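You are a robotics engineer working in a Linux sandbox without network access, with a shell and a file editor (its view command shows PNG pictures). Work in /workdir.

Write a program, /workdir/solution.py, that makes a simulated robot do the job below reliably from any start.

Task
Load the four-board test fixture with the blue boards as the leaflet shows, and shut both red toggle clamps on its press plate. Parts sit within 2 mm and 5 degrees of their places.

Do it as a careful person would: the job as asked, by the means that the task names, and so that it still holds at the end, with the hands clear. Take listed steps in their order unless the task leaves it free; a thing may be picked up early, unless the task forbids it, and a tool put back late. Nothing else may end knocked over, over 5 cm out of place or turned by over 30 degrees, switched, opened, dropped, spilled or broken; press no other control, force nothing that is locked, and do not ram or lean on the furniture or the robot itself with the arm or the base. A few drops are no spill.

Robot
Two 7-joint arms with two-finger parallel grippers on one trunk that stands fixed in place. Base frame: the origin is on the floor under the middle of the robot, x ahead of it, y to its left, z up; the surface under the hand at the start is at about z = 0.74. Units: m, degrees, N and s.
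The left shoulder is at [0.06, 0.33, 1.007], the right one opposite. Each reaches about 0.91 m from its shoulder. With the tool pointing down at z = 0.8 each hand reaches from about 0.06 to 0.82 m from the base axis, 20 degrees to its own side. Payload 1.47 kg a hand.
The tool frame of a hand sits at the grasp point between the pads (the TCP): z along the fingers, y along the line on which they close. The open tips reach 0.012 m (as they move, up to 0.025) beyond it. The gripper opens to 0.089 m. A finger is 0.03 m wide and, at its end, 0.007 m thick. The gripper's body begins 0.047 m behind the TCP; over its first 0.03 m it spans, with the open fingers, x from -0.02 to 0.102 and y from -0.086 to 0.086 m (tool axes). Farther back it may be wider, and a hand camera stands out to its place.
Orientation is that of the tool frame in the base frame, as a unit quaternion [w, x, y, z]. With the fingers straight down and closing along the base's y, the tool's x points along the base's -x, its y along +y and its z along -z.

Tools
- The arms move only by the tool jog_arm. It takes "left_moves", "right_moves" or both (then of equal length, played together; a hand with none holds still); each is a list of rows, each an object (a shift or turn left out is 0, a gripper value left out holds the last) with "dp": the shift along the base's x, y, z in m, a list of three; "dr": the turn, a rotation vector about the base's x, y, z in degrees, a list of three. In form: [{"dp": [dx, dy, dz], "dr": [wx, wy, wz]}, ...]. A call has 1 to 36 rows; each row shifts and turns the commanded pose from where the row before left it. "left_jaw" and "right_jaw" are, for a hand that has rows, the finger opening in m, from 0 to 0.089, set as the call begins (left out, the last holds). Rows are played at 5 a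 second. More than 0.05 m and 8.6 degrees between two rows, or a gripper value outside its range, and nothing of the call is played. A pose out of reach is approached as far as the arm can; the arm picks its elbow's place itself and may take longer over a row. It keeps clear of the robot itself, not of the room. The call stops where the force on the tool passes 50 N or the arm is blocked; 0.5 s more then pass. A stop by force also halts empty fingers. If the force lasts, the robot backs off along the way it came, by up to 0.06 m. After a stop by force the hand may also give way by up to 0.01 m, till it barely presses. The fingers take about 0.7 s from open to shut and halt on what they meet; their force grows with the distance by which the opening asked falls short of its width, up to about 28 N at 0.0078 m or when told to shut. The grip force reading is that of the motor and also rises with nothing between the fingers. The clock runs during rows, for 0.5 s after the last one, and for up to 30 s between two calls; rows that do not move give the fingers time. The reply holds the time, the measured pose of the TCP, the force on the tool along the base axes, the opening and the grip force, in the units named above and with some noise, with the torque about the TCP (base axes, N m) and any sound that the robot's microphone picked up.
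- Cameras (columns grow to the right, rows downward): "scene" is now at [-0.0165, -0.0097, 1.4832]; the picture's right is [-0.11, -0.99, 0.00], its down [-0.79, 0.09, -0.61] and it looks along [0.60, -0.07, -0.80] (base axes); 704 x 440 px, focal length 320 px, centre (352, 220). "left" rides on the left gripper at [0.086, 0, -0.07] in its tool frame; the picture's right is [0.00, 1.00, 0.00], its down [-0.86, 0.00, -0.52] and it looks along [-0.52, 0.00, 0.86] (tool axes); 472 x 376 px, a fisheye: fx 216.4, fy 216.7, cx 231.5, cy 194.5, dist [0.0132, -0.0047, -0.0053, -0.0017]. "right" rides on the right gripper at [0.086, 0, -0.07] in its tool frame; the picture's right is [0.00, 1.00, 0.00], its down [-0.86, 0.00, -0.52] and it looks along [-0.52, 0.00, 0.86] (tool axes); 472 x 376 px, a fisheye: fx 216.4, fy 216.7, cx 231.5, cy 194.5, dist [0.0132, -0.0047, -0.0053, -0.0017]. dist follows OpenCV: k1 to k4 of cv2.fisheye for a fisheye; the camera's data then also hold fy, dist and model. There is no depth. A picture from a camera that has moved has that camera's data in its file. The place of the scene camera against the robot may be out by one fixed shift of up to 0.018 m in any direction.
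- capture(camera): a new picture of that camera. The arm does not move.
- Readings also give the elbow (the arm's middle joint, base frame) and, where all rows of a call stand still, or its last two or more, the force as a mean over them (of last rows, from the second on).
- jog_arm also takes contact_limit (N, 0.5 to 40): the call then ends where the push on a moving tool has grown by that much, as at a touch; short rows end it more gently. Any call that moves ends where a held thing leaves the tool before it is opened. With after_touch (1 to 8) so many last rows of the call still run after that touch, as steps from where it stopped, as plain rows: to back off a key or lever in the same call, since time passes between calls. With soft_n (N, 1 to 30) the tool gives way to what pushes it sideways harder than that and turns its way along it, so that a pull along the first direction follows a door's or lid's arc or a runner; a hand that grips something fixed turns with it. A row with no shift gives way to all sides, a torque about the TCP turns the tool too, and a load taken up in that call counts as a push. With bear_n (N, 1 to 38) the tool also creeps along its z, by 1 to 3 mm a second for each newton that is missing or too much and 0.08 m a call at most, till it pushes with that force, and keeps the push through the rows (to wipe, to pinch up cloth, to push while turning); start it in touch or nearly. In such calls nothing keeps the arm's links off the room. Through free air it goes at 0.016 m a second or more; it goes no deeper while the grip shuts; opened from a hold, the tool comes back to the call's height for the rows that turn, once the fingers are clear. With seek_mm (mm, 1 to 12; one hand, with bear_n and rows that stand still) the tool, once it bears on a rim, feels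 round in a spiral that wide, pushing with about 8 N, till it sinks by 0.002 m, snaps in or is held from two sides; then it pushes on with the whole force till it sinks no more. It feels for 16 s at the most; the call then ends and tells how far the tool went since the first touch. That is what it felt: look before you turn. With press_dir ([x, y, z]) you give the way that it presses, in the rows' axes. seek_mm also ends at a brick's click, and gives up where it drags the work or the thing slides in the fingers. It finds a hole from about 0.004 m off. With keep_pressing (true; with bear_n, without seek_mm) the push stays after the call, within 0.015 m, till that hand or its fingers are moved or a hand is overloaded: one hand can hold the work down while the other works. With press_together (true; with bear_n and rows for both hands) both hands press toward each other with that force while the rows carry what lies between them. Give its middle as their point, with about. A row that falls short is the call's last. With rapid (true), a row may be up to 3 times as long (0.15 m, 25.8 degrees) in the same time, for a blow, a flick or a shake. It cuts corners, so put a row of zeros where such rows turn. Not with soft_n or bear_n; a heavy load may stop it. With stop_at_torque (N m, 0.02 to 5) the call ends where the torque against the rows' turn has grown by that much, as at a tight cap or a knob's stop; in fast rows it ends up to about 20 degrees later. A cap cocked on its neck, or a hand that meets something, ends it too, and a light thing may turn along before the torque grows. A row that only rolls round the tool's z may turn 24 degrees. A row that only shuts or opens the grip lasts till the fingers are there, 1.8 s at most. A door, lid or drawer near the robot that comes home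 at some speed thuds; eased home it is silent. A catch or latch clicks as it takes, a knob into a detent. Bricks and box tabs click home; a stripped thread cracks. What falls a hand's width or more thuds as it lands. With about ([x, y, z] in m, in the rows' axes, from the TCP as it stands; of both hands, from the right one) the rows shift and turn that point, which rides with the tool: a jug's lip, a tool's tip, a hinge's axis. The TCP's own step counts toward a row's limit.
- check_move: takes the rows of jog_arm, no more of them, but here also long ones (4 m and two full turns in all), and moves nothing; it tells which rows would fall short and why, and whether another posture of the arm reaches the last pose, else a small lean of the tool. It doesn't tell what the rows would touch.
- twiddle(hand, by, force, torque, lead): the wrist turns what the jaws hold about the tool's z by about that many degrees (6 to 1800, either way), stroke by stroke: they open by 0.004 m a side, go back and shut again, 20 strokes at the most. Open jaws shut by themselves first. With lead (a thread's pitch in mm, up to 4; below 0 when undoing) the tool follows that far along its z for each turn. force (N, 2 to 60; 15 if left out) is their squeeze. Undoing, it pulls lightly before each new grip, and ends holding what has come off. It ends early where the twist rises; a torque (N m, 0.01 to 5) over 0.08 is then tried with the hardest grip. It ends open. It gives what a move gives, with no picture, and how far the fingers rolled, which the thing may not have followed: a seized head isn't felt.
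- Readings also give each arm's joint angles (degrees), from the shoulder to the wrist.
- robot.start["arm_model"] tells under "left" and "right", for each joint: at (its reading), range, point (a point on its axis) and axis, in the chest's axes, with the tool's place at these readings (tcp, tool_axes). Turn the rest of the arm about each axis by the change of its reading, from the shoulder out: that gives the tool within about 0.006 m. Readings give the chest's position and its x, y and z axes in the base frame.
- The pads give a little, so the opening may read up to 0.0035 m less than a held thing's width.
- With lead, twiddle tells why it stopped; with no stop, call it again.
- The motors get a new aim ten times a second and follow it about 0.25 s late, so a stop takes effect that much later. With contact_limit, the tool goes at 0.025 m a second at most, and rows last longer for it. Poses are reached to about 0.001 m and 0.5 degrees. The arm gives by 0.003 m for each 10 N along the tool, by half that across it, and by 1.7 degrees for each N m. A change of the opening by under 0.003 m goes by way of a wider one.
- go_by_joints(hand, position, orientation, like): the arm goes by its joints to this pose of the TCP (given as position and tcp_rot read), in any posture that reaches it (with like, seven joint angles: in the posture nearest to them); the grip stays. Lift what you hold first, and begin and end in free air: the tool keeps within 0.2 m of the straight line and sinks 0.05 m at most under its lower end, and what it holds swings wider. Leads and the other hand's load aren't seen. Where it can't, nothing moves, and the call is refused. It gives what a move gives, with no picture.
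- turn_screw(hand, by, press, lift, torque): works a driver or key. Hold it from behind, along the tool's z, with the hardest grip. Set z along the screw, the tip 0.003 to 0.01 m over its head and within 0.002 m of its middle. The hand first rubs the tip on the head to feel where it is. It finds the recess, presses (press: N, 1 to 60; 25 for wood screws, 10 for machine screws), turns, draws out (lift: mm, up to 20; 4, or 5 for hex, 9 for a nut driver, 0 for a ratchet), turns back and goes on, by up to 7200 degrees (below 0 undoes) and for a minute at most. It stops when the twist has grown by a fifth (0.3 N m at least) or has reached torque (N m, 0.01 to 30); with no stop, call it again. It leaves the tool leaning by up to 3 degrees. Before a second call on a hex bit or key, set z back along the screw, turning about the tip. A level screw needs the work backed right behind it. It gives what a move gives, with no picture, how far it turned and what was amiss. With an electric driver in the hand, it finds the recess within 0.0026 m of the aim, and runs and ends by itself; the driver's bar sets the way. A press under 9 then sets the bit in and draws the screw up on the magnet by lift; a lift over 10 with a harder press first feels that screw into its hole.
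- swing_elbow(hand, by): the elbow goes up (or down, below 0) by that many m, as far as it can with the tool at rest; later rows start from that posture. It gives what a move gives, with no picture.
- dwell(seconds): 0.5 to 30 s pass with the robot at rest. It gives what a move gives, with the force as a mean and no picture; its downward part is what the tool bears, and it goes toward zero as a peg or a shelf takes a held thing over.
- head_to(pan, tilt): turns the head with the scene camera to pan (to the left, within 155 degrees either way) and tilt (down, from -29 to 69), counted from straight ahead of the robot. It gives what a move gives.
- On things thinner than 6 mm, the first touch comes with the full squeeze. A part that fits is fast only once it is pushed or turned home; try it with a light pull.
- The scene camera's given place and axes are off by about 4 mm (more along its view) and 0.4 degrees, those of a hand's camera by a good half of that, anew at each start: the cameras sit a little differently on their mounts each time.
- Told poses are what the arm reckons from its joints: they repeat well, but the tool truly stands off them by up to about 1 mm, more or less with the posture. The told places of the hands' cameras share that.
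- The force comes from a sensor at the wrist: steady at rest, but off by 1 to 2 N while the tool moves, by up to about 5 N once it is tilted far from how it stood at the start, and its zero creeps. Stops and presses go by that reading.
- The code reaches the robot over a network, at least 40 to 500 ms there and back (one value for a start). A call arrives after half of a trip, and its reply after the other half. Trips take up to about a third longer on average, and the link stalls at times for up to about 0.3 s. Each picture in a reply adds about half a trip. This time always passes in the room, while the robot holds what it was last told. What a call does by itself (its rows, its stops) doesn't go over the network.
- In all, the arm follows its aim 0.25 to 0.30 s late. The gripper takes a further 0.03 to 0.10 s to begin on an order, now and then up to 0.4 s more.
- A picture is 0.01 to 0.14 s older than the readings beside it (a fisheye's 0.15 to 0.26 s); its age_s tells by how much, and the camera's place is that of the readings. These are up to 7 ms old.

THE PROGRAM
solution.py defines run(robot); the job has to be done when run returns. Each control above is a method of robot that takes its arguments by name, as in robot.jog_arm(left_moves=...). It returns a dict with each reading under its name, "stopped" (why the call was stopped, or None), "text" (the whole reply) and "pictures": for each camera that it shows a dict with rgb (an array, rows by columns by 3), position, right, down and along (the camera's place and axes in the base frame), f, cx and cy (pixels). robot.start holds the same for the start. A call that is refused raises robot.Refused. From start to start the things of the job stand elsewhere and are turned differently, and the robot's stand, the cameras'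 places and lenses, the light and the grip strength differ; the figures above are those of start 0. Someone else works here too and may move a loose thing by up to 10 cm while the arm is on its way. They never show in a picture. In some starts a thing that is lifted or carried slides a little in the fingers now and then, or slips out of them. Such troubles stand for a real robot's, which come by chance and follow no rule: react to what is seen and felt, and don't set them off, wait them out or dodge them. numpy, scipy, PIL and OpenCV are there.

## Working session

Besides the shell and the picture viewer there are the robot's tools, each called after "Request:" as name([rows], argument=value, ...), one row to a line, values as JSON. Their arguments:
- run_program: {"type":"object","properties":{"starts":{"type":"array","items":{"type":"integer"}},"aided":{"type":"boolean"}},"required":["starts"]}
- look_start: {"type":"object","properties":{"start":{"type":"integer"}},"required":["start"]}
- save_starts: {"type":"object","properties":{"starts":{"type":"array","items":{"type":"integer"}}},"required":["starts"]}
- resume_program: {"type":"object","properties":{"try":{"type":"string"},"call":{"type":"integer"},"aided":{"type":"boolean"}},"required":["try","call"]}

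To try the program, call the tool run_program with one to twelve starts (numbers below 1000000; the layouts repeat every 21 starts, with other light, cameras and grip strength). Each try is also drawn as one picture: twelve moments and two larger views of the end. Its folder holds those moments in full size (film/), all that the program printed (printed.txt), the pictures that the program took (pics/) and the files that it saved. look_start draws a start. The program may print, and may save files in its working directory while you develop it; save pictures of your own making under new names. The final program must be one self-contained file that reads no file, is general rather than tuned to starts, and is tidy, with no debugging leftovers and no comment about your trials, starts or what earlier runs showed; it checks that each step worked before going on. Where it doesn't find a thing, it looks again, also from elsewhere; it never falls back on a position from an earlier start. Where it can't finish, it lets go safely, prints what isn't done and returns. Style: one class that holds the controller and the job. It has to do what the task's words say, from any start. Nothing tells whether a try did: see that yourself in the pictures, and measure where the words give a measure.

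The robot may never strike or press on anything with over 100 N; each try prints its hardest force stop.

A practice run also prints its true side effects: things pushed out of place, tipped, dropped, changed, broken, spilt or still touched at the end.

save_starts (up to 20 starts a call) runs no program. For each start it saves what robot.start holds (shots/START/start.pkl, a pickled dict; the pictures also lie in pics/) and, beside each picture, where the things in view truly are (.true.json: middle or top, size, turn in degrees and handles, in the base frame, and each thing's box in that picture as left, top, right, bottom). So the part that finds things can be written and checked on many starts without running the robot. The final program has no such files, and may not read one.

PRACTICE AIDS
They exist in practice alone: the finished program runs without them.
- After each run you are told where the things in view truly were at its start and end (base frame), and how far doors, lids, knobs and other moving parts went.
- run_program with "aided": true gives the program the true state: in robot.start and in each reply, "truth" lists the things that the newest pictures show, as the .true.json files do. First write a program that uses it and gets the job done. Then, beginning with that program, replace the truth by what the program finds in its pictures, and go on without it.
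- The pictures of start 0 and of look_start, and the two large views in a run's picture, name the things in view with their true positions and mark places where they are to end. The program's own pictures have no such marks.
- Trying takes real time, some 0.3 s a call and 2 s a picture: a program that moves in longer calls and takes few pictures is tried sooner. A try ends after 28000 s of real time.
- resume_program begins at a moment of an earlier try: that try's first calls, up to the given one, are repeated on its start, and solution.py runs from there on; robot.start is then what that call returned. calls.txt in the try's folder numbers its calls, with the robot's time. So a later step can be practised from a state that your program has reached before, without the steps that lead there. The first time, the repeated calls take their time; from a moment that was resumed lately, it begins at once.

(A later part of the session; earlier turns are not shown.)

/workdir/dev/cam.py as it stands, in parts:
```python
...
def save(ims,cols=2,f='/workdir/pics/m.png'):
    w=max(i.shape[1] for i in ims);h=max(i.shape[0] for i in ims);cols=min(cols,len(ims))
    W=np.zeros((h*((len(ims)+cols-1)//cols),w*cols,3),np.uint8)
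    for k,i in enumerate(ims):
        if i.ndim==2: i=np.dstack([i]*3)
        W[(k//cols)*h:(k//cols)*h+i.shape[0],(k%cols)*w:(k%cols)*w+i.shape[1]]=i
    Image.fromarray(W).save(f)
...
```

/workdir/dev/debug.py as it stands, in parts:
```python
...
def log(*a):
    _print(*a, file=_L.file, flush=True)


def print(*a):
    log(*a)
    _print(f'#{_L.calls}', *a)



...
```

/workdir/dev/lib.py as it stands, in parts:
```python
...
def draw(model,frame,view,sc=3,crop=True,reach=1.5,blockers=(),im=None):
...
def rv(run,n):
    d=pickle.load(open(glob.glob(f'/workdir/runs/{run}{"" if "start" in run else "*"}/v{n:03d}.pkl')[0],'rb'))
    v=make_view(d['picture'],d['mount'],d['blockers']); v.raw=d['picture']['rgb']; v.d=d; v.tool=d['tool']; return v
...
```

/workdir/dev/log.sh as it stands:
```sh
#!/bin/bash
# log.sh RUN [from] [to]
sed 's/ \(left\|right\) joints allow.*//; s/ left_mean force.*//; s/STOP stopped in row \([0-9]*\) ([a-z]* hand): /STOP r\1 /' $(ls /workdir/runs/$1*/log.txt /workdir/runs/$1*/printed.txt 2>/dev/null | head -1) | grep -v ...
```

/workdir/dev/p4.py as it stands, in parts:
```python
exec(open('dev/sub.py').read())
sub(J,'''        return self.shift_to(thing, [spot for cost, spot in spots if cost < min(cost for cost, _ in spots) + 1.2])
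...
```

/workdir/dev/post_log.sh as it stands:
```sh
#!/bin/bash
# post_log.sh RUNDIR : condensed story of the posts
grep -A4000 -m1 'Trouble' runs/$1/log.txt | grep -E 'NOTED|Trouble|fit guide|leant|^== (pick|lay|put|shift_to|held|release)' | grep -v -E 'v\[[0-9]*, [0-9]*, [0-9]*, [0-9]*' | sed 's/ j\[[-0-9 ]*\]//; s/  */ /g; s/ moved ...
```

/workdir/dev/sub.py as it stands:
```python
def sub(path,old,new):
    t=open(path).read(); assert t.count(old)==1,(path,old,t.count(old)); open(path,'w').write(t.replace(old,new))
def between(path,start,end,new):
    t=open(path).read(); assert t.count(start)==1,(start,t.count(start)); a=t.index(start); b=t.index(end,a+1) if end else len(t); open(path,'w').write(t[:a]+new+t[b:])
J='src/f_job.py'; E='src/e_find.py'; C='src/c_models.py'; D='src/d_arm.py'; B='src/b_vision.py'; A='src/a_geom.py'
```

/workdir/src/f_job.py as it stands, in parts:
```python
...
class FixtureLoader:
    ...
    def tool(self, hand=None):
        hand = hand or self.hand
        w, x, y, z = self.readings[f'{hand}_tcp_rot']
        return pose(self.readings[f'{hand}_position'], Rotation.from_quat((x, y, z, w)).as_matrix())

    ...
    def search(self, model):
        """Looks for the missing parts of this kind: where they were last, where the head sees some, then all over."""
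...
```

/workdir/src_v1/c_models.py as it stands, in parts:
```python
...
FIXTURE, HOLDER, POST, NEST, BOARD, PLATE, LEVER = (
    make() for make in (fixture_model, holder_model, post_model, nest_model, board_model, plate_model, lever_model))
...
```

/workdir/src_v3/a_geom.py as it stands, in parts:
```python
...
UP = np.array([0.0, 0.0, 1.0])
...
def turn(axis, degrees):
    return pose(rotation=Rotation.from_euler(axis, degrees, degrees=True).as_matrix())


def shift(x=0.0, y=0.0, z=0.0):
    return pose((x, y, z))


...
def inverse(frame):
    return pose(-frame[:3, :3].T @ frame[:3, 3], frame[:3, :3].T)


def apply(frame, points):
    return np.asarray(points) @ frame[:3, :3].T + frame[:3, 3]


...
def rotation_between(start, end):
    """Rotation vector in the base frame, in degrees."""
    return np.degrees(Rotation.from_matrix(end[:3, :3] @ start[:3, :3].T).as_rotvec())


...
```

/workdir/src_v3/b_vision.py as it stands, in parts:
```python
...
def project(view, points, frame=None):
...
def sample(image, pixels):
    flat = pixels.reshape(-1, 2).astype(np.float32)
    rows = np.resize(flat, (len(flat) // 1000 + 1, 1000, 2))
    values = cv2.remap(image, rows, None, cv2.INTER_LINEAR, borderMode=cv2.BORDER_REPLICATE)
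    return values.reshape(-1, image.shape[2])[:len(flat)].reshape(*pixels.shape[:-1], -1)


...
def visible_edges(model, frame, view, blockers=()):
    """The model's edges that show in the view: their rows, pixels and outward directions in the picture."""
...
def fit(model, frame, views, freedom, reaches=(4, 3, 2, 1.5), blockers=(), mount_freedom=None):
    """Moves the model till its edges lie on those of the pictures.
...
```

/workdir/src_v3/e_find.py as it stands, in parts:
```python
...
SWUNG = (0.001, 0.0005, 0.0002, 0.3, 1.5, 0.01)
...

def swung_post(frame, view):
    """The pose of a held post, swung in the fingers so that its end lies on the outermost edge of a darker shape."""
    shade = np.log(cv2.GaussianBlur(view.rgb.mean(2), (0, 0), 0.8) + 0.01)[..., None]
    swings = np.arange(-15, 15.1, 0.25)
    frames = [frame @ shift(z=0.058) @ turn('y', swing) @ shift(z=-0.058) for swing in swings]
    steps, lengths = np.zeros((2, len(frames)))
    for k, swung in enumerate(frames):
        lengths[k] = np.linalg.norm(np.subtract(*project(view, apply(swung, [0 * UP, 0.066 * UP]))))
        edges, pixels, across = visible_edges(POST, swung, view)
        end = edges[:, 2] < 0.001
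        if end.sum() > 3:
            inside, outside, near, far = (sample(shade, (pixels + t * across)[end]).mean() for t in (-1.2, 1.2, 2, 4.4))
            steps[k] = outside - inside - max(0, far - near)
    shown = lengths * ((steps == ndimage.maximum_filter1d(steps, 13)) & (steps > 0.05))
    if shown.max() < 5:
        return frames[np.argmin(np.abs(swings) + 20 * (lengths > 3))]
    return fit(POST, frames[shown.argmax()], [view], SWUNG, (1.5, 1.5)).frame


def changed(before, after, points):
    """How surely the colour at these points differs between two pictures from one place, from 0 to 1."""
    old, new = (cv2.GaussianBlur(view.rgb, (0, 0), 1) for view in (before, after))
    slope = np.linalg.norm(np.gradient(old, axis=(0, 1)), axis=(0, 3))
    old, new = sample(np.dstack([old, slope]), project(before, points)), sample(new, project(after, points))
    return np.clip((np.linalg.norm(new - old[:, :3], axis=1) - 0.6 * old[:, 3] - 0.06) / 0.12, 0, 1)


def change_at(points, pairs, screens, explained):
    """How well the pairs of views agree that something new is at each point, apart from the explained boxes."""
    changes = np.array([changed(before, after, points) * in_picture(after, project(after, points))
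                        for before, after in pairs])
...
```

Request:
run_program(starts=[57,42,58,61,62,63,65,66], aided=true)

```text
start 57: the program ran to its end; ended at 628 s after 182 calls; force stops 0; side effects: none; picture: runs/020_start57/film.png
truly, at the start (base frame, m): guide post middle [0.808, -0.275, 0.78], turned 90.0 degrees; guide post middle [0.808, -0.325, 0.78], turned 90.0 degrees; probe nest middle [0.549, 0.376, 0.752], turned 114.0 degrees; timer board middle [0.498, 0.117, 0.754], turned -122.0 degrees; timer board middle [0.719, 0.242, 0.749], turned -61.0 degrees; timer board middle [0.549, -0.136, 0.758], turned 14.0 degrees; timer board middle [0.421, -0.107, 0.749], turned -119.0 degrees; press plate middle [0.477, -0.309, 0.772], turned 161.0 degrees; second clamp bar middle [0.688, -0.138, 0.871], turned to 88.0 degrees (shut 0.0, open 88.0); second toggle clamp middle [0.688, -0.177, 0.854], turned to 58.0 degrees (shut 0.0, open 58.0); first clamp bar middle [0.688, 0.138, 0.871], turned to 88.0 degrees (shut 0.0, open 88.0); first toggle clamp middle [0.688, 0.178, 0.854], turned to 58.0 degrees (shut 0.0, open 58.0)
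truly, at the end (base frame, m): guide post middle [0.74, -0.106, 0.8], turned -179.0 degrees; guide post middle [0.74, 0.107, 0.8], turned 32.0 degrees; probe nest middle [0.549, 0.376, 0.752], turned 114.0 degrees; timer board middle [0.498, 0.117, 0.754], turned -122.0 degrees; timer board middle [0.719, 0.242, 0.749], turned -61.0 degrees; timer board middle [0.549, -0.136, 0.758], turned 14.0 degrees; timer board middle [0.421, -0.107, 0.749], turned -119.0 degrees; press plate middle [0.477, -0.309, 0.772], turned 161.0 degrees; second clamp bar middle [0.688, -0.138, 0.871], turned to 88.0 degrees (shut 0.0, open 88.0); second toggle clamp middle [0.688, -0.177, 0.854], turned to 58.0 degrees (shut 0.0, open 58.0); first clamp bar middle [0.688, 0.138, 0.871], turned to 88.0 degrees (shut 0.0, open 88.0); first toggle clamp middle [0.688, 0.178, 0.854], turned to 58.0 degrees (shut 0.0, open 58.0); leaflet middle [0.907, 0.133, 0.873], turned -88.0 degrees
truly, parts that move: second clamp bar turns from 0 (shut) to 88 (open) degrees: 88 at the start, 88 to 88 on the way, 88 at the end; second toggle clamp turns from 0 (shut) to 58 (open) degrees: 58 at the start, 58 to 58 on the way, 58 at the end; first clamp bar turns from 0 (shut) to 88 (open) degrees: 88 at the start, 88 to 88 on the way, 88 at the end; first toggle clamp turns from 0 (shut) to 58 (open) degrees: 58 at the start, 58 to 58 on the way, 58 at the end
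#32 DROP [71.  41.4 66. ] yaw 151.32 lean 14.07
#32 Trouble: injected drop.
#77 DROP [280.   42.9  33.5] yaw -90.36 lean 10.42
#77 Trouble: injected drop.
#105 Trouble: the guide post slipped out of the fingers.
#143 Trouble: the guide post slipped out of the fingers.
#182 The fixture is loaded and both clamps are shut.
#182 cpu 98.736381023

start 42: the program ran to its end; ended at 378 s after 99 calls; force stops 0; side effects: none; picture: runs/020_start42/film.png
truly, at the start (base frame, m): guide post middle [0.758, -0.325, 0.78], turned 90.0 degrees; guide post middle [0.758, -0.375, 0.78], turned 90.0 degrees; probe nest middle [0.572, 0.298, 0.752], turned 142.0 degrees; timer board middle [0.369, -0.109, 0.749], turned -90.0 degrees; timer board middle [0.356, -0.209, 0.749], turned -170.0 degrees; timer board middle [0.349, -0.004, 0.749], turned 110.0 degrees; timer board middle [0.474, -0.047, 0.757], turned -132.0 degrees; press plate middle [0.579, -0.439, 0.772], turned -96.0 degrees; second clamp bar middle [0.638, -0.188, 0.871], turned to 88.0 degrees (shut 0.0, open 88.0); second toggle clamp middle [0.638, -0.227, 0.854], turned to 58.0 degrees (shut 0.0, open 58.0); first clamp bar middle [0.638, 0.088, 0.871], turned to 88.0 degrees (shut 0.0, open 88.0); first toggle clamp middle [0.638, 0.128, 0.854], turned to 58.0 degrees (shut 0.0, open 58.0)
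truly, at the end (base frame, m): guide post middle [0.756, 0.122, 0.745], turned -168.0 degrees; guide post middle [0.69, 0.056, 0.8], turned 165.0 degrees; probe nest middle [0.572, 0.298, 0.752], turned 142.0 degrees; timer board middle [0.369, -0.109, 0.749], turned -90.0 degrees; timer board middle [0.356, -0.209, 0.749], turned -170.0 degrees; timer board middle [0.349, -0.004, 0.749], turned 110.0 degrees; timer board middle [0.474, -0.047, 0.757], turned -132.0 degrees; press plate middle [0.579, -0.439, 0.772], turned -96.0 degrees; second toggle clamp middle [0.638, -0.227, 0.854], turned to 58.0 degrees (shut 0.0, open 58.0); second clamp bar middle [0.638, -0.188, 0.871], turned to 88.0 degrees (shut 0.0, open 88.0); first toggle clamp middle [0.638, 0.128, 0.854], turned to 58.0 degrees (shut 0.0, open 58.0); first clamp bar middle [0.638, 0.088, 0.871], turned to 88.0 degrees (shut 0.0, open 88.0)
truly, parts that move: second clamp bar turns from 0 (shut) to 88 (open) degrees: 88 at the start, 88 to 88 on the way, 88 at the end; second toggle clamp turns from 0 (shut) to 58 (open) degrees: 58 at the start, 58 to 58 on the way, 58 at the end; first clamp bar turns from 0 (shut) to 88 (open) degrees: 88 at the start, 88 to 88 on the way, 88 at the end; first toggle clamp turns from 0 (shut) to 58 (open) degrees: 58 at the start, 58 to 58 on the way, 58 at the end
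#33 DROP [-119.7   41.3   35.6] yaw -88.98 lean 14.39
#33 Trouble: injected drop.
#72 Trouble: there is no way to grasp the guide post.
#80 Trouble: there is no way to grasp the guide post.
#86 Trouble: there is no way to grasp the guide post.
#92 Trouble: there is no way to grasp the guide post.
#98 Trouble: there is no way to grasp the guide post.
#99 Not done: guide post not in place; probe nest not in place; board not in place; press plate not in place; left clamp not shut; right clamp not shut
#99 cpu 107.474321967

start 58: the program ran to its end; ended at 381 s after 126 calls; force stops 0; side effects: none; picture: runs/020_start58/film.png
truly, at the start (base frame, m): guide post middle [0.758, -0.175, 0.78], turned 90.0 degrees; guide post middle [0.758, -0.225, 0.78], turned 90.0 degrees; probe nest middle [0.666, 0.471, 0.752], turned -98.0 degrees; timer board middle [0.418, 0.354, 0.749], turned -34.0 degrees; timer board middle [0.449, 0.032, 0.754], turned -68.0 degrees; timer board middle [0.354, 0.025, 0.749], turned -2.0 degrees; timer board middle [0.476, 0.167, 0.757], turned -158.0 degrees; press plate middle [0.577, -0.276, 0.772], turned 160.0 degrees; second clamp bar middle [0.638, -0.038, 0.871], turned to 88.0 degrees (shut 0.0, open 88.0); second toggle clamp middle [0.638, -0.077, 0.854], turned to 58.0 degrees (shut 0.0, open 58.0); first clamp bar middle [0.638, 0.238, 0.871], turned to 88.0 degrees (shut 0.0, open 88.0); first toggle clamp middle [0.638, 0.278, 0.854], turned to 58.0 degrees (shut 0.0, open 58.0)
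truly, at the end (base frame, m): guide post middle [0.741, 0.009, 0.745], turned -9.0 degrees; guide post middle [0.69, 0.206, 0.8], turned 106.0 degrees; probe nest middle [0.666, 0.471, 0.752], turned -98.0 degrees; timer board middle [0.418, 0.354, 0.749], turned -34.0 degrees; timer board middle [0.449, 0.032, 0.754], turned -68.0 degrees; timer board middle [0.354, 0.025, 0.749], turned -2.0 degrees; timer board middle [0.476, 0.167, 0.757], turned -158.0 degrees; press plate middle [0.577, -0.276, 0.772], turned 160.0 degrees; first toggle clamp middle [0.638, 0.278, 0.854], turned to 58.0 degrees (shut 0.0, open 58.0); first clamp bar middle [0.638, 0.238, 0.871], turned to 88.0 degrees (shut 0.0, open 88.0)
truly, parts that move: second clamp bar turns from 0 (shut) to 88 (open) degrees: 88 at the start, 88 to 88 on the way, 88 at the end; second toggle clamp turns from 0 (shut) to 58 (open) degrees: 58 at the start, 58 to 58 on the way, 58 at the end; first clamp bar turns from 0 (shut) to 88 (open) degrees: 88 at the start, 88 to 88 on the way, 88 at the end; first toggle clamp turns from 0 (shut) to 58 (open) degrees: 58 at the start, 58 to 58 on the way, 58 at the end
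#34 DROP [148.6  94.5  34.5] yaw -15.52 lean 16.21
#34 Trouble: injected drop.
#87 Trouble: there is no way to grasp the guide post.
#93 Trouble: there is no way to grasp the guide post.
#99 Trouble: there is no way to grasp the guide post.
#105 Trouble: there is no way to grasp the guide post.
#111 Trouble: there is no way to grasp the guide post.
#126 Not done: guide post not in place; probe nest not in place; board not in place; press plate not in place; left clamp not shut; right clamp not shut
#126 cpu 90.887721712

start 61: the program ran to its end; ended at 724 s after 203 calls; force stops 0; side effects: none; picture: runs/020_start61/film.png
truly, at the start (base frame, m): guide post middle [0.758, -0.175, 0.78], turned 90.0 degrees; guide post middle [0.758, -0.225, 0.78], turned 90.0 degrees; probe nest middle [0.608, 0.447, 0.752], turned 92.0 degrees; timer board middle [0.356, 0.166, 0.749], turned 63.0 degrees; timer board middle [0.476, 0.192, 0.757], turned 84.0 degrees; timer board middle [0.511, 0.013, 0.757], turned -80.0 degrees; timer board middle [0.401, -0.066, 0.749], turned -107.0 degrees; press plate middle [0.546, -0.282, 0.772], turned 140.0 degrees; first clamp bar middle [0.638, 0.238, 0.871], turned to 88.0 degrees (shut 0.0, open 88.0); first toggle clamp middle [0.638, 0.278, 0.854], turned to 58.0 degrees (shut 0.0, open 58.0); second clamp bar middle [0.638, -0.038, 0.871], turned to 88.0 degrees (shut 0.0, open 88.0); second toggle clamp middle [0.638, -0.077, 0.854], turned to 58.0 degrees (shut 0.0, open 58.0)
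truly, at the end (base frame, m): guide post middle [0.769, 0.205, 0.772], turned 38.0 degrees; guide post middle [0.69, 0.206, 0.8], turned 89.0 degrees; probe nest middle [0.608, 0.447, 0.752], turned 92.0 degrees; timer board middle [0.356, 0.166, 0.749], turned 63.0 degrees; timer board middle [0.476, 0.192, 0.757], turned 84.0 degrees; timer board middle [0.511, 0.013, 0.757], turned -80.0 degrees; timer board middle [0.401, -0.066, 0.749], turned -107.0 degrees; press plate middle [0.546, -0.282, 0.772], turned 140.0 degrees; first toggle clamp middle [0.638, 0.278, 0.854], turned to 58.0 degrees (shut 0.0, open 58.0); first clamp bar middle [0.638, 0.238, 0.871], turned to 88.0 degrees (shut 0.0, open 88.0)
truly, parts that move: first clamp bar turns from 0 (shut) to 88 (open) degrees: 88 at the start, 88 to 88 on the way, 88 at the end; first toggle clamp turns from 0 (shut) to 58 (open) degrees: 58 at the start, 58 to 58 on the way, 58 at the end; second clamp bar turns from 0 (shut) to 88 (open) degrees: 88 at the start, 88 to 88 on the way, 88 at the end; second toggle clamp turns from 0 (shut) to 58 (open) degrees: 58 at the start, 58 to 58 on the way, 58 at the end
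#38 DROP [-104.1   42.    30.4] yaw -14.94 lean 7.81
#38 Trouble: injected drop.
#40 Trouble: the right hand did not get there: it fell short.
#132 Trouble: there is no way to grasp the guide post.
#164 Trouble: there is no way to grasp the guide post.
#171 Trouble: there is no way to grasp the guide post.
#202 Trouble: there is no way to grasp the guide post.
#203 Not done: guide post not in place; probe nest not in place; board not in place; press plate not in place; left clamp not shut; right clamp not shut
#203 cpu 182.918480834

start 62: the program ran to its end; ended at 706 s after 284 calls; force stops 0; side effects: none; picture: runs/020_start62/film.png
truly, at the start (base frame, m): guide post middle [0.808, -0.225, 0.78], turned 90.0 degrees; guide post middle [0.808, -0.275, 0.78], turned 90.0 degrees; probe nest middle [0.58, 0.448, 0.752], turned -76.0 degrees; timer board middle [0.474, 0.23, 0.749], turned 121.0 degrees; timer board middle [0.571, 0.169, 0.755], turned 75.0 degrees; timer board middle [0.446, 0.117, 0.749], turned 31.0 degrees; timer board middle [0.512, -0.05, 0.755], turned 56.0 degrees; press plate middle [0.588, -0.31, 0.772], turned 73.0 degrees; second clamp bar middle [0.688, -0.088, 0.871], turned to 88.0 degrees (shut 0.0, open 88.0); second toggle clamp middle [0.688, -0.127, 0.854], turned to 58.0 degrees (shut 0.0, open 58.0); first clamp bar middle [0.688, 0.188, 0.871], turned to 88.0 degrees (shut 0.0, open 88.0); first toggle clamp middle [0.688, 0.227, 0.854], turned to 58.0 degrees (shut 0.0, open 58.0)
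truly, at the end (base frame, m): guide post middle [0.74, 0.156, 0.8], turned 105.0 degrees; guide post middle [0.74, -0.056, 0.8], turned -105.0 degrees; probe nest middle [0.58, 0.448, 0.752], turned -76.0 degrees; timer board middle [0.474, 0.23, 0.749], turned 121.0 degrees; timer board middle [0.571, 0.169, 0.755], turned 75.0 degrees; timer board middle [0.446, 0.117, 0.749], turned 31.0 degrees; timer board middle [0.512, -0.05, 0.755], turned 56.0 degrees; press plate middle [0.588, -0.311, 0.772], turned 73.0 degrees; second clamp bar middle [0.688, -0.088, 0.871], turned to 88.0 degrees (shut 0.0, open 88.0); second toggle clamp middle [0.688, -0.127, 0.854], turned to 58.0 degrees (shut 0.0, open 58.0); first clamp bar middle [0.688, 0.188, 0.871], turned to 88.0 degrees (shut 0.0, open 88.0); leaflet middle [0.898, 0.143, 0.873], turned -91.0 degrees; first toggle clamp middle [0.688, 0.227, 0.854], turned to 58.0 degrees (shut 0.0, open 58.0)
truly, parts that move: second clamp bar turns from 0 (shut) to 88 (open) degrees: 88 at the start, 88 to 88 on the way, 88 at the end; second toggle clamp turns from 0 (shut) to 58 (open) degrees: 58 at the start, 58 to 58 on the way, 58 at the end; first clamp bar turns from 0 (shut) to 88 (open) degrees: 88 at the start, 88 to 88 on the way, 88 at the end; first toggle clamp turns from 0 (shut) to 58 (open) degrees: 58 at the start, 58 to 58 on the way, 58 at the end
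#37 DROP [319.3 123.8  49.6] yaw -44.88 lean 12.59
#37 Trouble: injected drop.
#217 Trouble: the guide post does not go home.
#228 Trouble: the fingers missed the guide post.
#284 The fixture is loaded and both clamps are shut.
#284 cpu 86.89277645

start 63: the program ran to its end; ended at 331 s after 122 calls; force stops 0; side effects: none; picture: runs/020_start63/film.png
truly, at the start (base frame, m): guide post middle [0.758, -0.325, 0.78], turned 90.0 degrees; guide post middle [0.758, -0.375, 0.78], turned 90.0 degrees; probe nest middle [0.572, 0.298, 0.752], turned 142.0 degrees; timer board middle [0.369, -0.109, 0.749], turned -90.0 degrees; timer board middle [0.356, -0.209, 0.749], turned -170.0 degrees; timer board middle [0.349, -0.004, 0.749], turned 110.0 degrees; timer board middle [0.474, -0.047, 0.757], turned -132.0 degrees; press plate middle [0.579, -0.439, 0.772], turned -96.0 degrees; first clamp bar middle [0.638, 0.088, 0.871], turned to 88.0 degrees (shut 0.0, open 88.0); first toggle clamp middle [0.638, 0.128, 0.854], turned to 58.0 degrees (shut 0.0, open 58.0); second clamp bar middle [0.638, -0.188, 0.871], turned to 88.0 degrees (shut 0.0, open 88.0); second toggle clamp middle [0.638, -0.227, 0.854], turned to 58.0 degrees (shut 0.0, open 58.0)
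truly, at the end (base frame, m): guide post middle [0.69, 0.056, 0.8], turned 108.0 degrees; guide post middle [0.69, -0.156, 0.8], turned 119.0 degrees; probe nest middle [0.572, 0.298, 0.752], turned 142.0 degrees; timer board middle [0.369, -0.109, 0.749], turned -90.0 degrees; timer board middle [0.356, -0.209, 0.749], turned -170.0 degrees; timer board middle [0.349, -0.004, 0.749], turned 110.0 degrees; timer board middle [0.474, -0.047, 0.757], turned -132.0 degrees; press plate middle [0.579, -0.439, 0.772], turned -96.0 degrees; second clamp bar middle [0.638, -0.188, 0.871], turned to 88.0 degrees (shut 0.0, open 88.0); second toggle clamp middle [0.638, -0.227, 0.854], turned to 58.0 degrees (shut 0.0, open 58.0); leaflet middle [0.864, -0.014, 0.873], turned -91.0 degrees; first clamp bar middle [0.638, 0.088, 0.871], turned to 88.0 degrees (shut 0.0, open 88.0); first toggle clamp middle [0.638, 0.128, 0.854], turned to 58.0 degrees (shut 0.0, open 58.0)
truly, parts that move: first clamp bar turns from 0 (shut) to 88 (open) degrees: 88 at the start, 88 to 88 on the way, 88 at the end; first toggle clamp turns from 0 (shut) to 58 (open) degrees: 58 at the start, 58 to 58 on the way, 58 at the end; second clamp bar turns from 0 (shut) to 88 (open) degrees: 88 at the start, 88 to 88 on the way, 88 at the end; second toggle clamp turns from 0 (shut) to 58 (open) degrees: 58 at the start, 58 to 58 on the way, 58 at the end
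#31 DROP [82.4 52.8 33.3] yaw -90.14 lean 0.18
#31 Trouble: injected drop.
#74 DROP [324.8  51.4  32.9] yaw -89.98 lean 0.03
#74 Trouble: injected drop.
#122 The fixture is loaded and both clamps are shut.
#122 cpu 34.734292341

start 65: the program ran to its end; ended at 507 s after 157 calls; force stops 0; side effects: none; picture: runs/020_start65/film.png
truly, at the start (base frame, m): guide post middle [0.808, -0.325, 0.78], turned 90.0 degrees; guide post middle [0.808, -0.375, 0.78], turned 90.0 degrees; probe nest middle [0.59, 0.299, 0.752], turned -6.0 degrees; timer board middle [0.432, 0.156, 0.749], turned 12.0 degrees; timer board middle [0.496, 0.055, 0.754], turned 59.0 degrees; timer board middle [0.734, -0.294, 0.749], turned 21.0 degrees; timer board middle [0.428, -0.067, 0.749], turned -7.0 degrees; press plate middle [0.537, -0.403, 0.772], turned 58.0 degrees; first clamp bar middle [0.688, 0.088, 0.871], turned to 88.0 degrees (shut 0.0, open 88.0); first toggle clamp middle [0.688, 0.128, 0.854], turned to 58.0 degrees (shut 0.0, open 58.0)
truly, at the end (base frame, m): guide post middle [0.74, -0.156, 0.8], turned -4.0 degrees; guide post middle [0.74, 0.056, 0.8], turned 120.0 degrees; probe nest middle [0.59, 0.299, 0.752], turned -6.0 degrees; timer board middle [0.432, 0.156, 0.749], turned 12.0 degrees; timer board middle [0.496, 0.055, 0.754], turned 59.0 degrees; timer board middle [0.734, -0.294, 0.749], turned 21.0 degrees; timer board middle [0.428, -0.067, 0.749], turned -7.0 degrees; press plate middle [0.537, -0.403, 0.772], turned 58.0 degrees; second clamp bar middle [0.688, -0.188, 0.871], turned to 88.0 degrees (shut 0.0, open 88.0); second toggle clamp middle [0.688, -0.227, 0.854], turned to 58.0 degrees (shut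 0.0, open 58.0); leaflet middle [0.915, -0.037, 0.873], turned -89.0 degrees; first clamp bar middle [0.688, 0.088, 0.871], turned to 88.0 degrees (shut 0.0, open 88.0); first toggle clamp middle [0.688, 0.128, 0.854], turned to 58.0 degrees (shut 0.0, open 58.0)
truly, parts that move: first clamp bar turns from 0 (shut) to 88 (open) degrees: 88 at the start, 88 to 88 on the way, 88 at the end; first toggle clamp turns from 0 (shut) to 58 (open) degrees: 58 at the start, 58 to 58 on the way, 58 at the end; second toggle clamp turns from 0 (shut) to 58 (open) degrees: 58 at the start, 58 to 58 on the way, 58 at the end; second clamp bar turns from 0 (shut) to 88 (open) degrees: 88 at the start, 88 to 88 on the way, 88 at the end
#38 DROP [-119.7   56.2   35.4] yaw -14.92 lean 10.14
#38 Trouble: injected drop.
#91 Trouble: the fingers missed the guide post.
#135 Trouble: the right hand has no clear way.
#157 The fixture is loaded and both clamps are shut.
#157 cpu 86.669529253

start 66: the program ran to its end; ended at 413 s after 120 calls; force stops 0; side effects: none; picture: runs/020_start66/film.png
truly, at the start (base frame, m): guide post middle [0.758, -0.325, 0.78], turned 90.0 degrees; guide post middle [0.758, -0.375, 0.78], turned 90.0 degrees; probe nest middle [0.558, 0.302, 0.752], turned 18.0 degrees; timer board middle [0.493, 0.047, 0.758], turned -89.0 degrees; timer board middle [0.4, -0.263, 0.749], turned -28.0 degrees; timer board middle [0.404, -0.103, 0.749], turned -155.0 degrees; timer board middle [0.381, 0.043, 0.749], turned 40.0 degrees; press plate middle [0.58, -0.431, 0.772], turned -75.0 degrees; first clamp bar middle [0.638, 0.088, 0.871], turned to 88.0 degrees (shut 0.0, open 88.0); second clamp bar middle [0.638, -0.188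, 0.871], turned to 88.0 degrees (shut 0.0, open 88.0); first toggle clamp middle [0.638, 0.128, 0.854], turned to 58.0 degrees (shut 0.0, open 58.0); second toggle clamp middle [0.638, -0.227, 0.854], turned to 58.0 degrees (shut 0.0, open 58.0)
truly, at the end (base frame, m): guide post middle [0.69, 0.056, 0.8], turned 85.0 degrees; guide post middle [0.736, -0.202, 0.745], turned -17.0 degrees; probe nest middle [0.558, 0.302, 0.752], turned 18.0 degrees; timer board middle [0.493, 0.047, 0.758], turned -89.0 degrees; timer board middle [0.4, -0.263, 0.749], turned -28.0 degrees; timer board middle [0.404, -0.103, 0.749], turned -155.0 degrees; timer board middle [0.381, 0.043, 0.749], turned 40.0 degrees; press plate middle [0.58, -0.431, 0.772], turned -75.0 degrees; second toggle clamp middle [0.638, -0.227, 0.854], turned to 58.0 degrees (shut 0.0, open 58.0); second clamp bar middle [0.638, -0.188, 0.871], turned to 88.0 degrees (shut 0.0, open 88.0); first toggle clamp middle [0.638, 0.128, 0.854], turned to 58.0 degrees (shut 0.0, open 58.0); first clamp bar middle [0.638, 0.088, 0.871], turned to 88.0 degrees (shut 0.0, open 88.0)
truly, parts that move: first clamp bar turns from 0 (shut) to 88 (open) degrees: 88 at the start, 88 to 88 on the way, 88 at the end; second clamp bar turns from 0 (shut) to 88 (open) degrees: 88 at the start, 88 to 88 on the way, 88 at the end; first toggle clamp turns from 0 (shut) to 58 (open) degrees: 58 at the start, 58 to 58 on the way, 58 at the end; second toggle clamp turns from 0 (shut) to 58 (open) degrees: 58 at the start, 58 to 58 on the way, 58 at the end
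#36 DROP [50.1 68.5 36.3] yaw -91.41 lean 17.45
#36 Trouble: injected drop.
#79 DROP [123.   61.3  37. ] yaw 148.69 lean 17.34
#79 Trouble: injected drop.
#100 Trouble: there is no way to grasp the guide post.
#106 Trouble: there is no way to grasp the guide post.
#112 Trouble: there is no way to grasp the guide post.
#118 Trouble: there is no way to grasp the guide post.
#120 Not done: guide post not in place; probe nest not in place; board not in place; press plate not in place; left clamp not shut; right clamp not shut
#120 cpu 107.128186628
```

```bash
cd /workdir && cat > dev/t36.py <<'EOF'
exec(open("/workdir/dev/lib.py").read())
import re
for d in sorted(glob.glob('runs/0*_start*')):
    if not os.path.exists(d+'/log.txt') or not os.path.exists(d+'/v010.pkl'): continue
    t=open(d+'/log.txt').read()
    F=rv(d[5:],10).d['fixture']
    for m in re.finditer(r'-> \[([^\]]*)\][^\n]*\n(?:      off[^\n]*\n)?Trouble: the ([a-z ]*) slipped',t):
        p=apply(inverse(F),np.array(m.group(1).split(),float)/1e3)*1e3
        nx=re.search(r'fit '+m.group(2)+r' v\[\d+(?:, \d+, \d+)?\] q0\.[4-9]\d n\d+ \[([^\]]*)\] yaw \S+ lean (\S+)',t[m.end():])
        print(d[5:8],d[14:],m.group(2)[-5:],np.round(p),'->',nx and (np.round(apply(inverse(F),np.array(nx.group(1).split(),float)/1e3)*1e3),nx.group(2)))
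EOF
python dev/t36.py; W=150 dev/log.sh 020_start61 38 41; W=130 dev/log.sh 020_start65 128 137
```

```text
011 19  nest [-311. -155.   75.] -> (array([-347., -129.,  -43.]), '0.15')
011 19 board [ 103. -162.   85.] -> (array([ 160., -230.,  -44.]), '0.50')
011 31  nest [-397.   39.  169.] -> (array([-397.,   38.,  -43.]), '0.15')
011 31  nest [-385.  115.   34.] -> (array([-384.,  115.,  -43.]), '0.19')
014 42  post [-38.  50. 105.] -> (array([ 5., 50.,  2.]), '86.15')
014 42  post [-139. -212.  134.] -> (array([-144., -203.,  -37.]), '89.87')
014 49  post [322.  97. 103.] -> (array([262.,  69., -37.]), '96.55')
017 57  post [ 71.  40. 117.] -> (array([75., 43.,  1.]), '0.55')
018 102 board [ 123. -148.   30.] -> (array([ 125., -144.,  -33.]), '1.24')
018 107  nest [-340. -218.   73.] -> (array([-348., -154.,  -43.]), '0.22')
018 19 board [ -37. -109.   92.] -> (array([ -77., -116.,  -36.]), '11.66')
018 42  post [250.  52. 104.] -> (array([273.,  56., -38.]), '88.42')
018 42  post [310.  56.  12.] -> (array([341.,  83., -39.]), '87.70')
018 42  post [306.  -2.  70.] -> (array([323.,  35., -38.]), '92.92')
018 42 board [ -18. -125.   78.] -> (array([  -8., -162.,  -34.]), '10.72')
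018 57  post [329. 103. 135.] -> (array([314., -98., -40.]), '87.80')
020 57  post [326.  14.  54.] -> (array([344.,  -9., -36.]), '90.90')
020 57  post [ -80. -282.   23.] -> (array([ -82., -271.,  -35.]), '92.44')
 #38 t104.1 jog r r6 {'right_jaw': 0.022} -> [688.6 200. 884. ] w21.7 F[0.1, -0.1, -0.1]
DROP [-104.1 42. 30.4] yaw -14.94 lean 7.81
Trouble: injected drop.
== search_post (call 38)
== look_again (call 38)
 #39 t105.4 swi r r0 {'hand': 'right', 'by': 0.15} -> [688.6 200.1 884. ] w21.7 F[0.3, -0.2, 0.0] right hand out of reach, approached as far as the ar
 #40 t107.0 jog r r1 {'right_jaw': 0.089} -> [686.2 200.5 886.7] w88.9 F[-0.2, -0.4, 0.0] right hand out of reach, approached as far as the arm can=ro
Trouble: the right hand did not get there: it fell short.
== search_post (call 40)
== look_again (call 40)
 #41 t113.1 jog r r25 {'right_jaw': 0.089} -> [713.1 -93.3 899.9] w88.9 F[-0.1, -0.3, 0.5]
 TRUTH guide post [0.769, 0.205, 0.772] 38.0 147
 TRUTH guide post [0.758, -0.225, 0.78] 90.0 0
 #128 t431.3 jog r r10 {'contact_limit': 5} -> [388.6 16.6 760.9] w72.8 F[-0.1, -0.5, 2.1]
== release (call 128)
 #129 t432.6 jog r r2 {'right_jaw': 0.087} -> [388.5 16.5 759.9] w86.8 F[0.0, -0.1, 0.0]
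 #130 t434.4 jog r r5 {} -> [388.1 16.1 805.1] w86.8 F[0.1, 0.3, 0.2]
== install guide post (call 130)
== pick guide post (call 130)
 #131 t440.2 jog r r23 {'right_jaw': 0.028} -> [360.9 9.6 815. ] w27.6 F[-0.1, -0.1, 0.4]
 #132 t443.3 jog r r12 {'contact_limit': 6} -> [360.6 10.2 769.5] w27.6 F[0.0, -0.1, 0.3]
 #133 t444.9 jog r r2 {'right_jaw': 0} -> [360.8 9.9 769.8] w9.9 F[0.1, 0.0, 0.7]
 #134 t447.6 jog r r10 {'contact_limit': 20} -> [360.8 10.1 814.9] w9.9 F[-0.2, 0.0, -0.4]
== look_at_post_end (call 134)
 TRUTH guide post [0.388, 0.011, 0.79] 92.0 90
 TRUTH guide post [0.74, 0.056, 0.8] 120.0 0
 #135 picture v43 right
 fit guide post v[43] q0.81 n44 [423.5 12.1 790.1] yaw -176.97 lean 90.00 moved [-0. -0.6 13.2] [-0.3 -0. -0. ]
 fit guide post v[43] q0.90 n47 [352.1 10.3 790.1] yaw 0.37 lean 90.00 moved [ -0. 1.3 -12.2] [ 0.7 -0. -0. ]
== place guide post (call 135)
Trouble: the right hand has no clear way.
== put_down (call 135)
 #136 t455.6 jog r r11 {'contact_limit': 5} -> [361.5 10.1 769.7] w9.9 F[0.1, 0.2, 0.9] STOP r11 the force on the tool changed by 
== release (call 136)
 #137 t457.0 jog r r2 {'right_jaw': 0.028} -> [361.5 10.1 769.7] w28.1 F[0.2, 0.2, 0.3]
```

```bash
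cd /workdir && W=900 dev/post_log.sh 020_start62; echo; W=700 dev/post_log.sh 020_start65; grep -E 'TRUTH' runs/020_start62/log.txt | uniq | awk '{print $4,$5,$6,$7,$8}' | uniq | tr '\n' ';' | cut -c1-900
```

```text
Trouble: injected drop.; v[20, 21, 22] q0.49 n125;NOTED [ 0.7281 -0.2038 0.745 ] way [ 0.89 0.46 -0. ];pick #57;release #69; v[26] q0.72 n52;shift_to #72;pick #72; v[27] q0.80 n43; v[27] q0.67 n36;lay #78;release #83;pick #85; v[29] q0.82 n46; v[29] q0.71 n41;held_by_bush #99; v[33] q0.37 n21;held_by_bush #110;held_by_bush #121;held_by_bush #132;held_by_bush #143;held_by_bush #154;held_by_bush #165;held_by_bush #176;held_by_bush #187;held_by_bush #198;held_by_bush #209;Trouble: the does not go home.;put_down #217;lay #217;release #221;pick #223;Trouble: the fingers missed the.; v[65, 66, 67] q0.25 n74; v[75, 76, 77] q0.54 n160;NOTED [ 0.5162 -0.1708 0.745 ] way [-0.86 -0.51 0. ];shift_to #257;pick #257; v[78] q0.65 n28; v[78] q0.90 n38;lay #262;release #266;pick #268; v[80] q0.91 n50; v[80] q0.82 n40;release #281; v[84] q0.75 n54;


Trouble: injected drop.; v[20, 21, 22] q0.55 n144;NOTED [0.719 0.0394 0.787 ] way [ 0.64 0.77 -0. ];shift_to #58;pick #58; v[23] q0.78 n39; v[23] q0.83 n45;lay #63;release #67;pick #69;release #82; v[28] q0.99 n71;pick #85;Trouble: the fingers missed the.; v[29, 30, 31] q0.03 n10; v[39, 40, 41] q0.56 n164;NOTED [ 0.4186 -0.0195 0.745 ] way [-0.94 -0.34 -0. ];shift_to #121;pick #121;lay #125;release #128;pick #130; v[43] q0.81 n44; v[43] q0.90 n47;Trouble: the right hand has no clear way.;put_down #135;release #136;pick #138; v[44] q0.91 n53; v[44] q0.76 n39;release #152; v[48] q0.42 n31; v[49] q0.81 n58;

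[0.808, -0.225, 0.78] 90.0 0;[0.808, -0.275, 0.78] 90.0 0;[0.808, -0.225, 0.78] 90.0 0;[0.808, -0.275, 0.78] 90.0 0;[0.808, -0.225, 0.78] 90.0 0;[0.808, -0.275, 0.78] 90.0 0;[0.808, -0.225, 0.78] 90.0 0;[0.808, -0.275, 0.78] 90.0 0;[0.808, -0.225, 0.78] 90.0 0;[0.808, -0.275, 0.78] 90.0 0;[0.808, -0.225, 0.78] 90.0 0;[0.808, -0.275, 0.78] 90.0 0;[0.808, -0.225, 0.78] 90.0 0;[0.808, -0.275, 0.78] 90.0 0;[0.808, -0.225, 0.78] 90.0 0;[0.808, -0.275, 0.78] 90.0 0;[0.808, -0.225, 0.78] 90.0 0;[0.808, -0.275, 0.78] 90.0 0;[0.808, -0.225, 0.78] 90.0 0;[0.808, -0.275, 0.78] 90.0 0;[0.808, -0.225, 0.78] 90.0 0;[0.808, -0.275, 0.78] 90.0 0;[0.808, -0.225, 0.78] 90.0 0;[0.808, -0.275, 0.78] 90.0 0;[0.808, -0.225, 0.78] 90.0 0;[0.728, -0.199, 0.745] 115.0 90;[0.808, -0.225, 0.78] 90.0 0;[0.728, -0.199, 0.745] 115.0 90;[0.808, -0.225, 0.78] 90.0 0;[0.728, -0.199, 0.745] 115.0 90;[0.808, -0.225, 0.78]
```

```bash
cd /workdir && for s in 57 62 63 65; do grep TRUTH runs/020_start$s/log.txt | tail -2 | awk '{printf "%s %s %s tilt %s; ",$4,$5,$6,$8}'; echo; done; W=135 dev/log.sh 020_start62 85 118 | grep -v -E '0.808, -0.225|^==|0.74, 0.156' | cut -c1-135 | grep -v 'fit fixture' | head -48
```

```text
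[0.74, -0.106, 0.8] tilt 0; [0.74, 0.107, 0.8] tilt 0; 
[0.74, 0.156, 0.8] tilt 0; [0.74, -0.056, 0.8] tilt 0; 
[0.69, 0.056, 0.8] tilt 0; [0.69, -0.156, 0.8] tilt 0; 
[0.74, -0.156, 0.8] tilt 0; [0.74, 0.056, 0.8] tilt 0; 
 #85 t251.8 jog r r5 {} -> [375.9 -58.4 815.2] w27.6 F[0.5, 0.5, -0.1]
 #86 t260.0 jog r r36 {'right_jaw': 0.028} -> [406.1 -91.5 844.4] w27.6 F[0.2, -0.1, -0.7]
 #87 t261.2 jog r r3 {'right_jaw': 0.028} -> [405.4 -91.8 814.9] w27.6 F[0.3, -0.1, -0.6]
 #88 t264.2 jog r r12 {'contact_limit': 6} -> [407.2 -91.3 769.7] w27.6 F[0.4, -0.3, -0.5]
 #89 t265.6 jog r r2 {'right_jaw': 0} -> [407.2 -91.3 769.7] w10.0 F[0.4, -0.2, -0.4]
 #90 t268.2 jog r r10 {'contact_limit': 20} -> [407.2 -91.2 814.8] w10.0 F[0.3, -0.4, -1.1]
 TRUTH guide post [0.389, -0.071, 0.79] 42.0 90
 #91 picture v29 right
 fit guide post v[29] q0.82 n46 [364.7 -44.4 790.1] yaw 172.56 lean 90.06 moved [ 0. -0.3 13. ] [ 0.3 0. -0. ]
 fit guide post v[29] q0.71 n41 [411.5 -99.7 790.1] yaw 172.18 lean 89.94 moved [ -0. 0.3 -13. ] [-0.9 -0. 0. ]
 #92 t277.3 jog r r36 {} -> [579.8 -62.3 977.9] w10.0 F[0.4, 0.2, -0.9]
 #93 t283.7 jog r r29 {} -> [723.2 -38.5 874.4] w10.0 F[0.8, 1.0, -0.2]
 TRUTH guide post [0.741, -0.058, 0.847] 82.0 4
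 #94 picture v30 right
 #95 t285.4 jog r r5 {'contact_limit': 8} -> [723.9 -37.8 866.7] w10.0 F[0.9, 0.8, -0.3]
 TRUTH guide post [0.741, -0.057, 0.839] 82.0 4
 #96 picture v31 right
 #97 t286.6 jog r r2 {'contact_limit': 8} -> [723.9 -37.8 866.7] w10.0 F[0.8, 0.8, -0.3]
 #98 t292.3 jog r r34 {'contact_limit': 8} -> [724.8 -37.6 845.4] w10.0 F[1.0, 1.1, 0.7] STOP r26 the force on the tool changed by as m
 TRUTH guide post [0.742, -0.057, 0.818] 82.0 5
 #99 picture v32 right
 #100 t293.4 jog r r2 {} -> [723.7 -37.7 847.8] w10.0 F[0.8, 0.7, -0.2]
 #101 t295.0 jog r r5 {'contact_limit': 4} -> [726.6 -35.1 847.3] w10.0 F[0.7, 0.8, -0.3]
 #102 t296.2 jog r r3 {} -> [724. -37.7 848.3] w10.0 F[0.8, 1.0, -0.2]
 #103 t297.4 jog r r3 {} -> [722.9 -37.8 865.7] w10.0 F[0.9, 0.8, -0.4]
 #104 t300.2 jog r r11 {'contact_limit': 6} -> [715.4 10.5 855.9] w10.0 F[0.8, 0.9, -0.3]
 TRUTH guide post [0.732, -0.009, 0.829] 82.0 5
 #105 picture v33 right
 fit guide post v[33] q0.37 n21 [732.9 -9.5 792.8] yaw -44.95 lean 1.93 moved [-0. 0. 0.] [-0. -0.1 0. ]
 #106 t303.3 jog r r11 {'contact_limit': 8} -> [722.7 -37.4 866.5] w10.0 F[0.9, 1.0, -0.5]
 TRUTH guide post [0.739, -0.056, 0.838] 82.0 5
 #107 picture v34 right
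 #108 t304.5 jog r r2 {'contact_limit': 8} -> [723.7 -37.8 866.7] w10.0 F[0.6, 0.9, -0.3]
 #109 t310.2 jog r r34 {'contact_limit': 8} -> [723.4 -37.2 845.9] w10.0 F[1.3, 1.0, 1.0] STOP r26 the force on the tool changed by as 
 TRUTH guide post [0.74, -0.057, 0.818] 82.0 6
 #110 picture v35 right
 #111 t311.3 jog r r2 {} -> [723.2 -37.4 848. ] w10.0 F[0.9, 0.9, -0.5]
 #112 t312.9 jog r r5 {'contact_limit': 4} -> [726. -35.2 848.1] w10.0 F[0.8, 0.9, -0.3]
 #113 t314.1 jog r r3 {} -> [723. -37.6 848.4] w10.0 F[0.8, 1.0, -0.5]
 #114 t315.3 jog r r3 {} -> [723.2 -38.4 867.1] w10.0 F[0.8, 0.9, -0.6]
 #115 t318.1 jog r r11 {'contact_limit': 6} -> [716.4 8.2 856.8] w10.0 F[1.0, 0.9, -0.5]
 TRUTH guide post [0.732, -0.011, 0.829] 82.0 6
 #116 picture v36 right
 #117 t321.2 jog r r11 {'contact_limit': 8} -> [723.1 -39.4 866.9] w10.0 F[0.8, 0.9, -0.4]
 TRUTH guide post [0.739, -0.059, 0.839] 82.0 6
 #118 picture v37 right
```

```bash
cd /workdir && cat > dev/t37.py <<'EOF'
exec(open("/workdir/dev/lib.py").read())
ims=[]
for n in map(int,sys.argv[2:]):
    v=rv(sys.argv[1],n); fr=v.tool@v.d['held'][1]
    sc=4; im=draw(POST,fr,v,sc,False)
    c=project(v,apply(fr,0.03*UP)); x,y=((c+.5)*sc).astype(int); ims.append(im[y-55*sc:y+55*sc,x-30*sc:x+30*sc])
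save(ims,6)
EOF
python dev/t37.py 020_start62 29 33 36 39 80 81
```

```text
(no output)
```

View /workdir/pics/m.png

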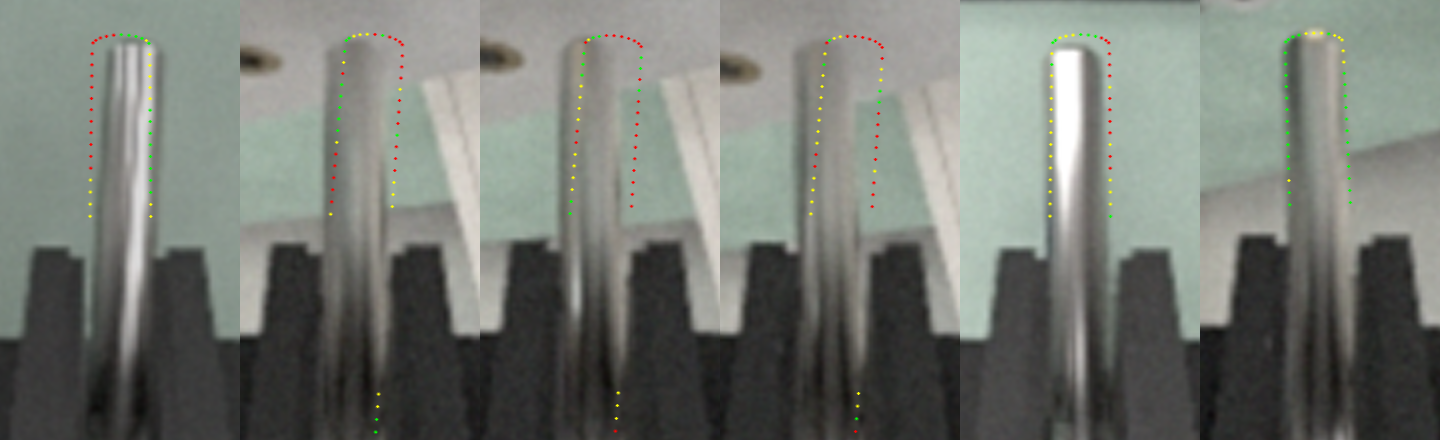

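```bash
cd /workdir && cat > dev/p5.py <<'EOF'
exec(open('dev/sub.py').read())
between(E,"def swung_post(","def changed(before",'''def swung_post(frame, view):
    """The pose of a held post, swung in the fingers so that its end lies on the outermost edge of a darker shape."""
    shade = np.log(cv2.GaussianBlur(view.rgb.mean(2), (0, 0), 0.8) + 0.01)[..., None]

    def swung(swing, skew):
        return frame @ shift(z=0.058) @ turn('y', swing) @ turn('x', skew) @ shift(z=-0.058)

    def steps(guess):
        """How much darker it is inside the post's end, and inside the two sides near it."""
        edges, pixels, across = visible_edges(POST, guess, view)
        if len(edges) < 4:
            return np.zeros(3)
        inside, outside, near, far = (sample(shade, pixels + t * across)[:, 0] for t in (-1.2, 1.2, 2, 4.4))
        end, side = edges[:, 2] < 0.001, (edges[:, 5] > 0.9) & (edges[:, 2] < 0.025)
        return np.array([(outside - inside)[part].mean() - max(0, (far - near)[part].mean()) if part.sum() > 3 else 0
                         for part in (end, side & (edges[:, 1] > 0), side & (edges[:, 1] < 0))])

    swings = np.arange(-15, 15.1, 0.5)
    ends = np.array([max(steps(swung(swing, skew))[0] for skew in (-3, 0, 3)) for swing in swings])
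    lengths = np.array([np.linalg.norm(np.subtract(*project(view, apply(swung(swing, 0), [0 * UP, 0.066 * UP]))))
                        for swing in swings])
    shown = lengths * ((ends == ndimage.maximum_filter1d(ends, 7)) & (ends > 0.05))
    if shown.max() < 5:
        return swung(swings[np.argmin(np.abs(swings) + 20 * (lengths > 3))], 0)
    guesses = [swung(swings[shown.argmax()] + more, skew) for more in (-0.5, 0, 0.5) for skew in np.arange(-6, 6.1, 0.5)]
    best = max(guesses, key=lambda guess: np.tanh(steps(guess) / 0.2).sum())
    return fit(POST, best, [view], SWUNG, (1.5, 1.5)).frame


''')
EOF
python dev/p5.py; cat > dev/t32.py <<'EOF'
exec(open("/workdir/dev/lib.py").read())
import re
C=[(d[5:],int(n)) for d in sorted(glob.glob('runs/019*')) for n in re.findall(r'SWING v (\d+)',open(d+'/printed.txt').read())]
C=[c for c in C if c[0]!='019_start1' or c[1] in (14,49,58)]+[('020_start62',n) for n in (33,36,39,48,57)]
ims=[]
for r,n in C:
    v=rv(r,n); fr=v.tool@v.d['held'][1]; t=time.time(); f=swung_post(fr,v)
    x=inverse(fr)@f; print(r[9:],n,np.round(x[:3,3]*1e3,1),np.round(rotation_between(np.eye(4),x),1),f'{time.time()-t:.1f}')
    sc=4; im=draw(POST,f,v,sc,False); c=project(v,apply(f,0.015*UP)); x,y=((c+.5)*sc).astype(int); ims.append(im[y-35*sc:y+35*sc,x-18*sc:x+18*sc])
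save(ims,8)
EOF
python dev/t32.py
```

```text
1 14 [-5.6 -0.8  0.3] [-1.1  5.1  0.1] 0.3
1 49 [ 5.5 -0.9  0.3] [-1.  -5.7 -0. ] 0.3
1 58 [-6.8 -0.3  0.4] [-0.6  6.4  0. ] 0.3
10 14 [ 3.  -0.   0.1] [ 0. -3. -0.] 0.2
10 21 [-4.2  0.6  0.2] [ 0.5  4.1 -0. ] 0.3
12 18 [-0.9  0.   0. ] [ 0.   0.8 -0. ] 0.3
15 18 [5.4 0.3 0.2] [-0. -6. -0.] 0.3
3 18 [8.2 1.  0.6] [ 0.9 -7.3  0.1] 0.3
6 14 [6.  0.3 0.3] [ 0.6 -7.6  0. ] 0.3
6 17 [-1.9  0.1  0. ] [ 0.1  1.3 -0. ] 0.3
6 24 [3.7 0.4 0.1] [-0.1 -3.7 -0. ] 0.3
62 33 [ 3.6 -3.2  0.2] [-3.  -3.5 -0.1] 0.3
62 36 [ 1.1 -4.4  0.2] [-4.5 -0.9 -0. ] 0.3
62 39 [ 2.  -5.8  0.4] [-6.  -1.3 -0.1] 0.3
62 48 [ 1.  -5.8  0.3] [-6.1 -0.4 -0. ] 0.3
62 57 [ 0.9 -5.9  0.4] [-6.1 -0.4 -0. ] 0.3
```

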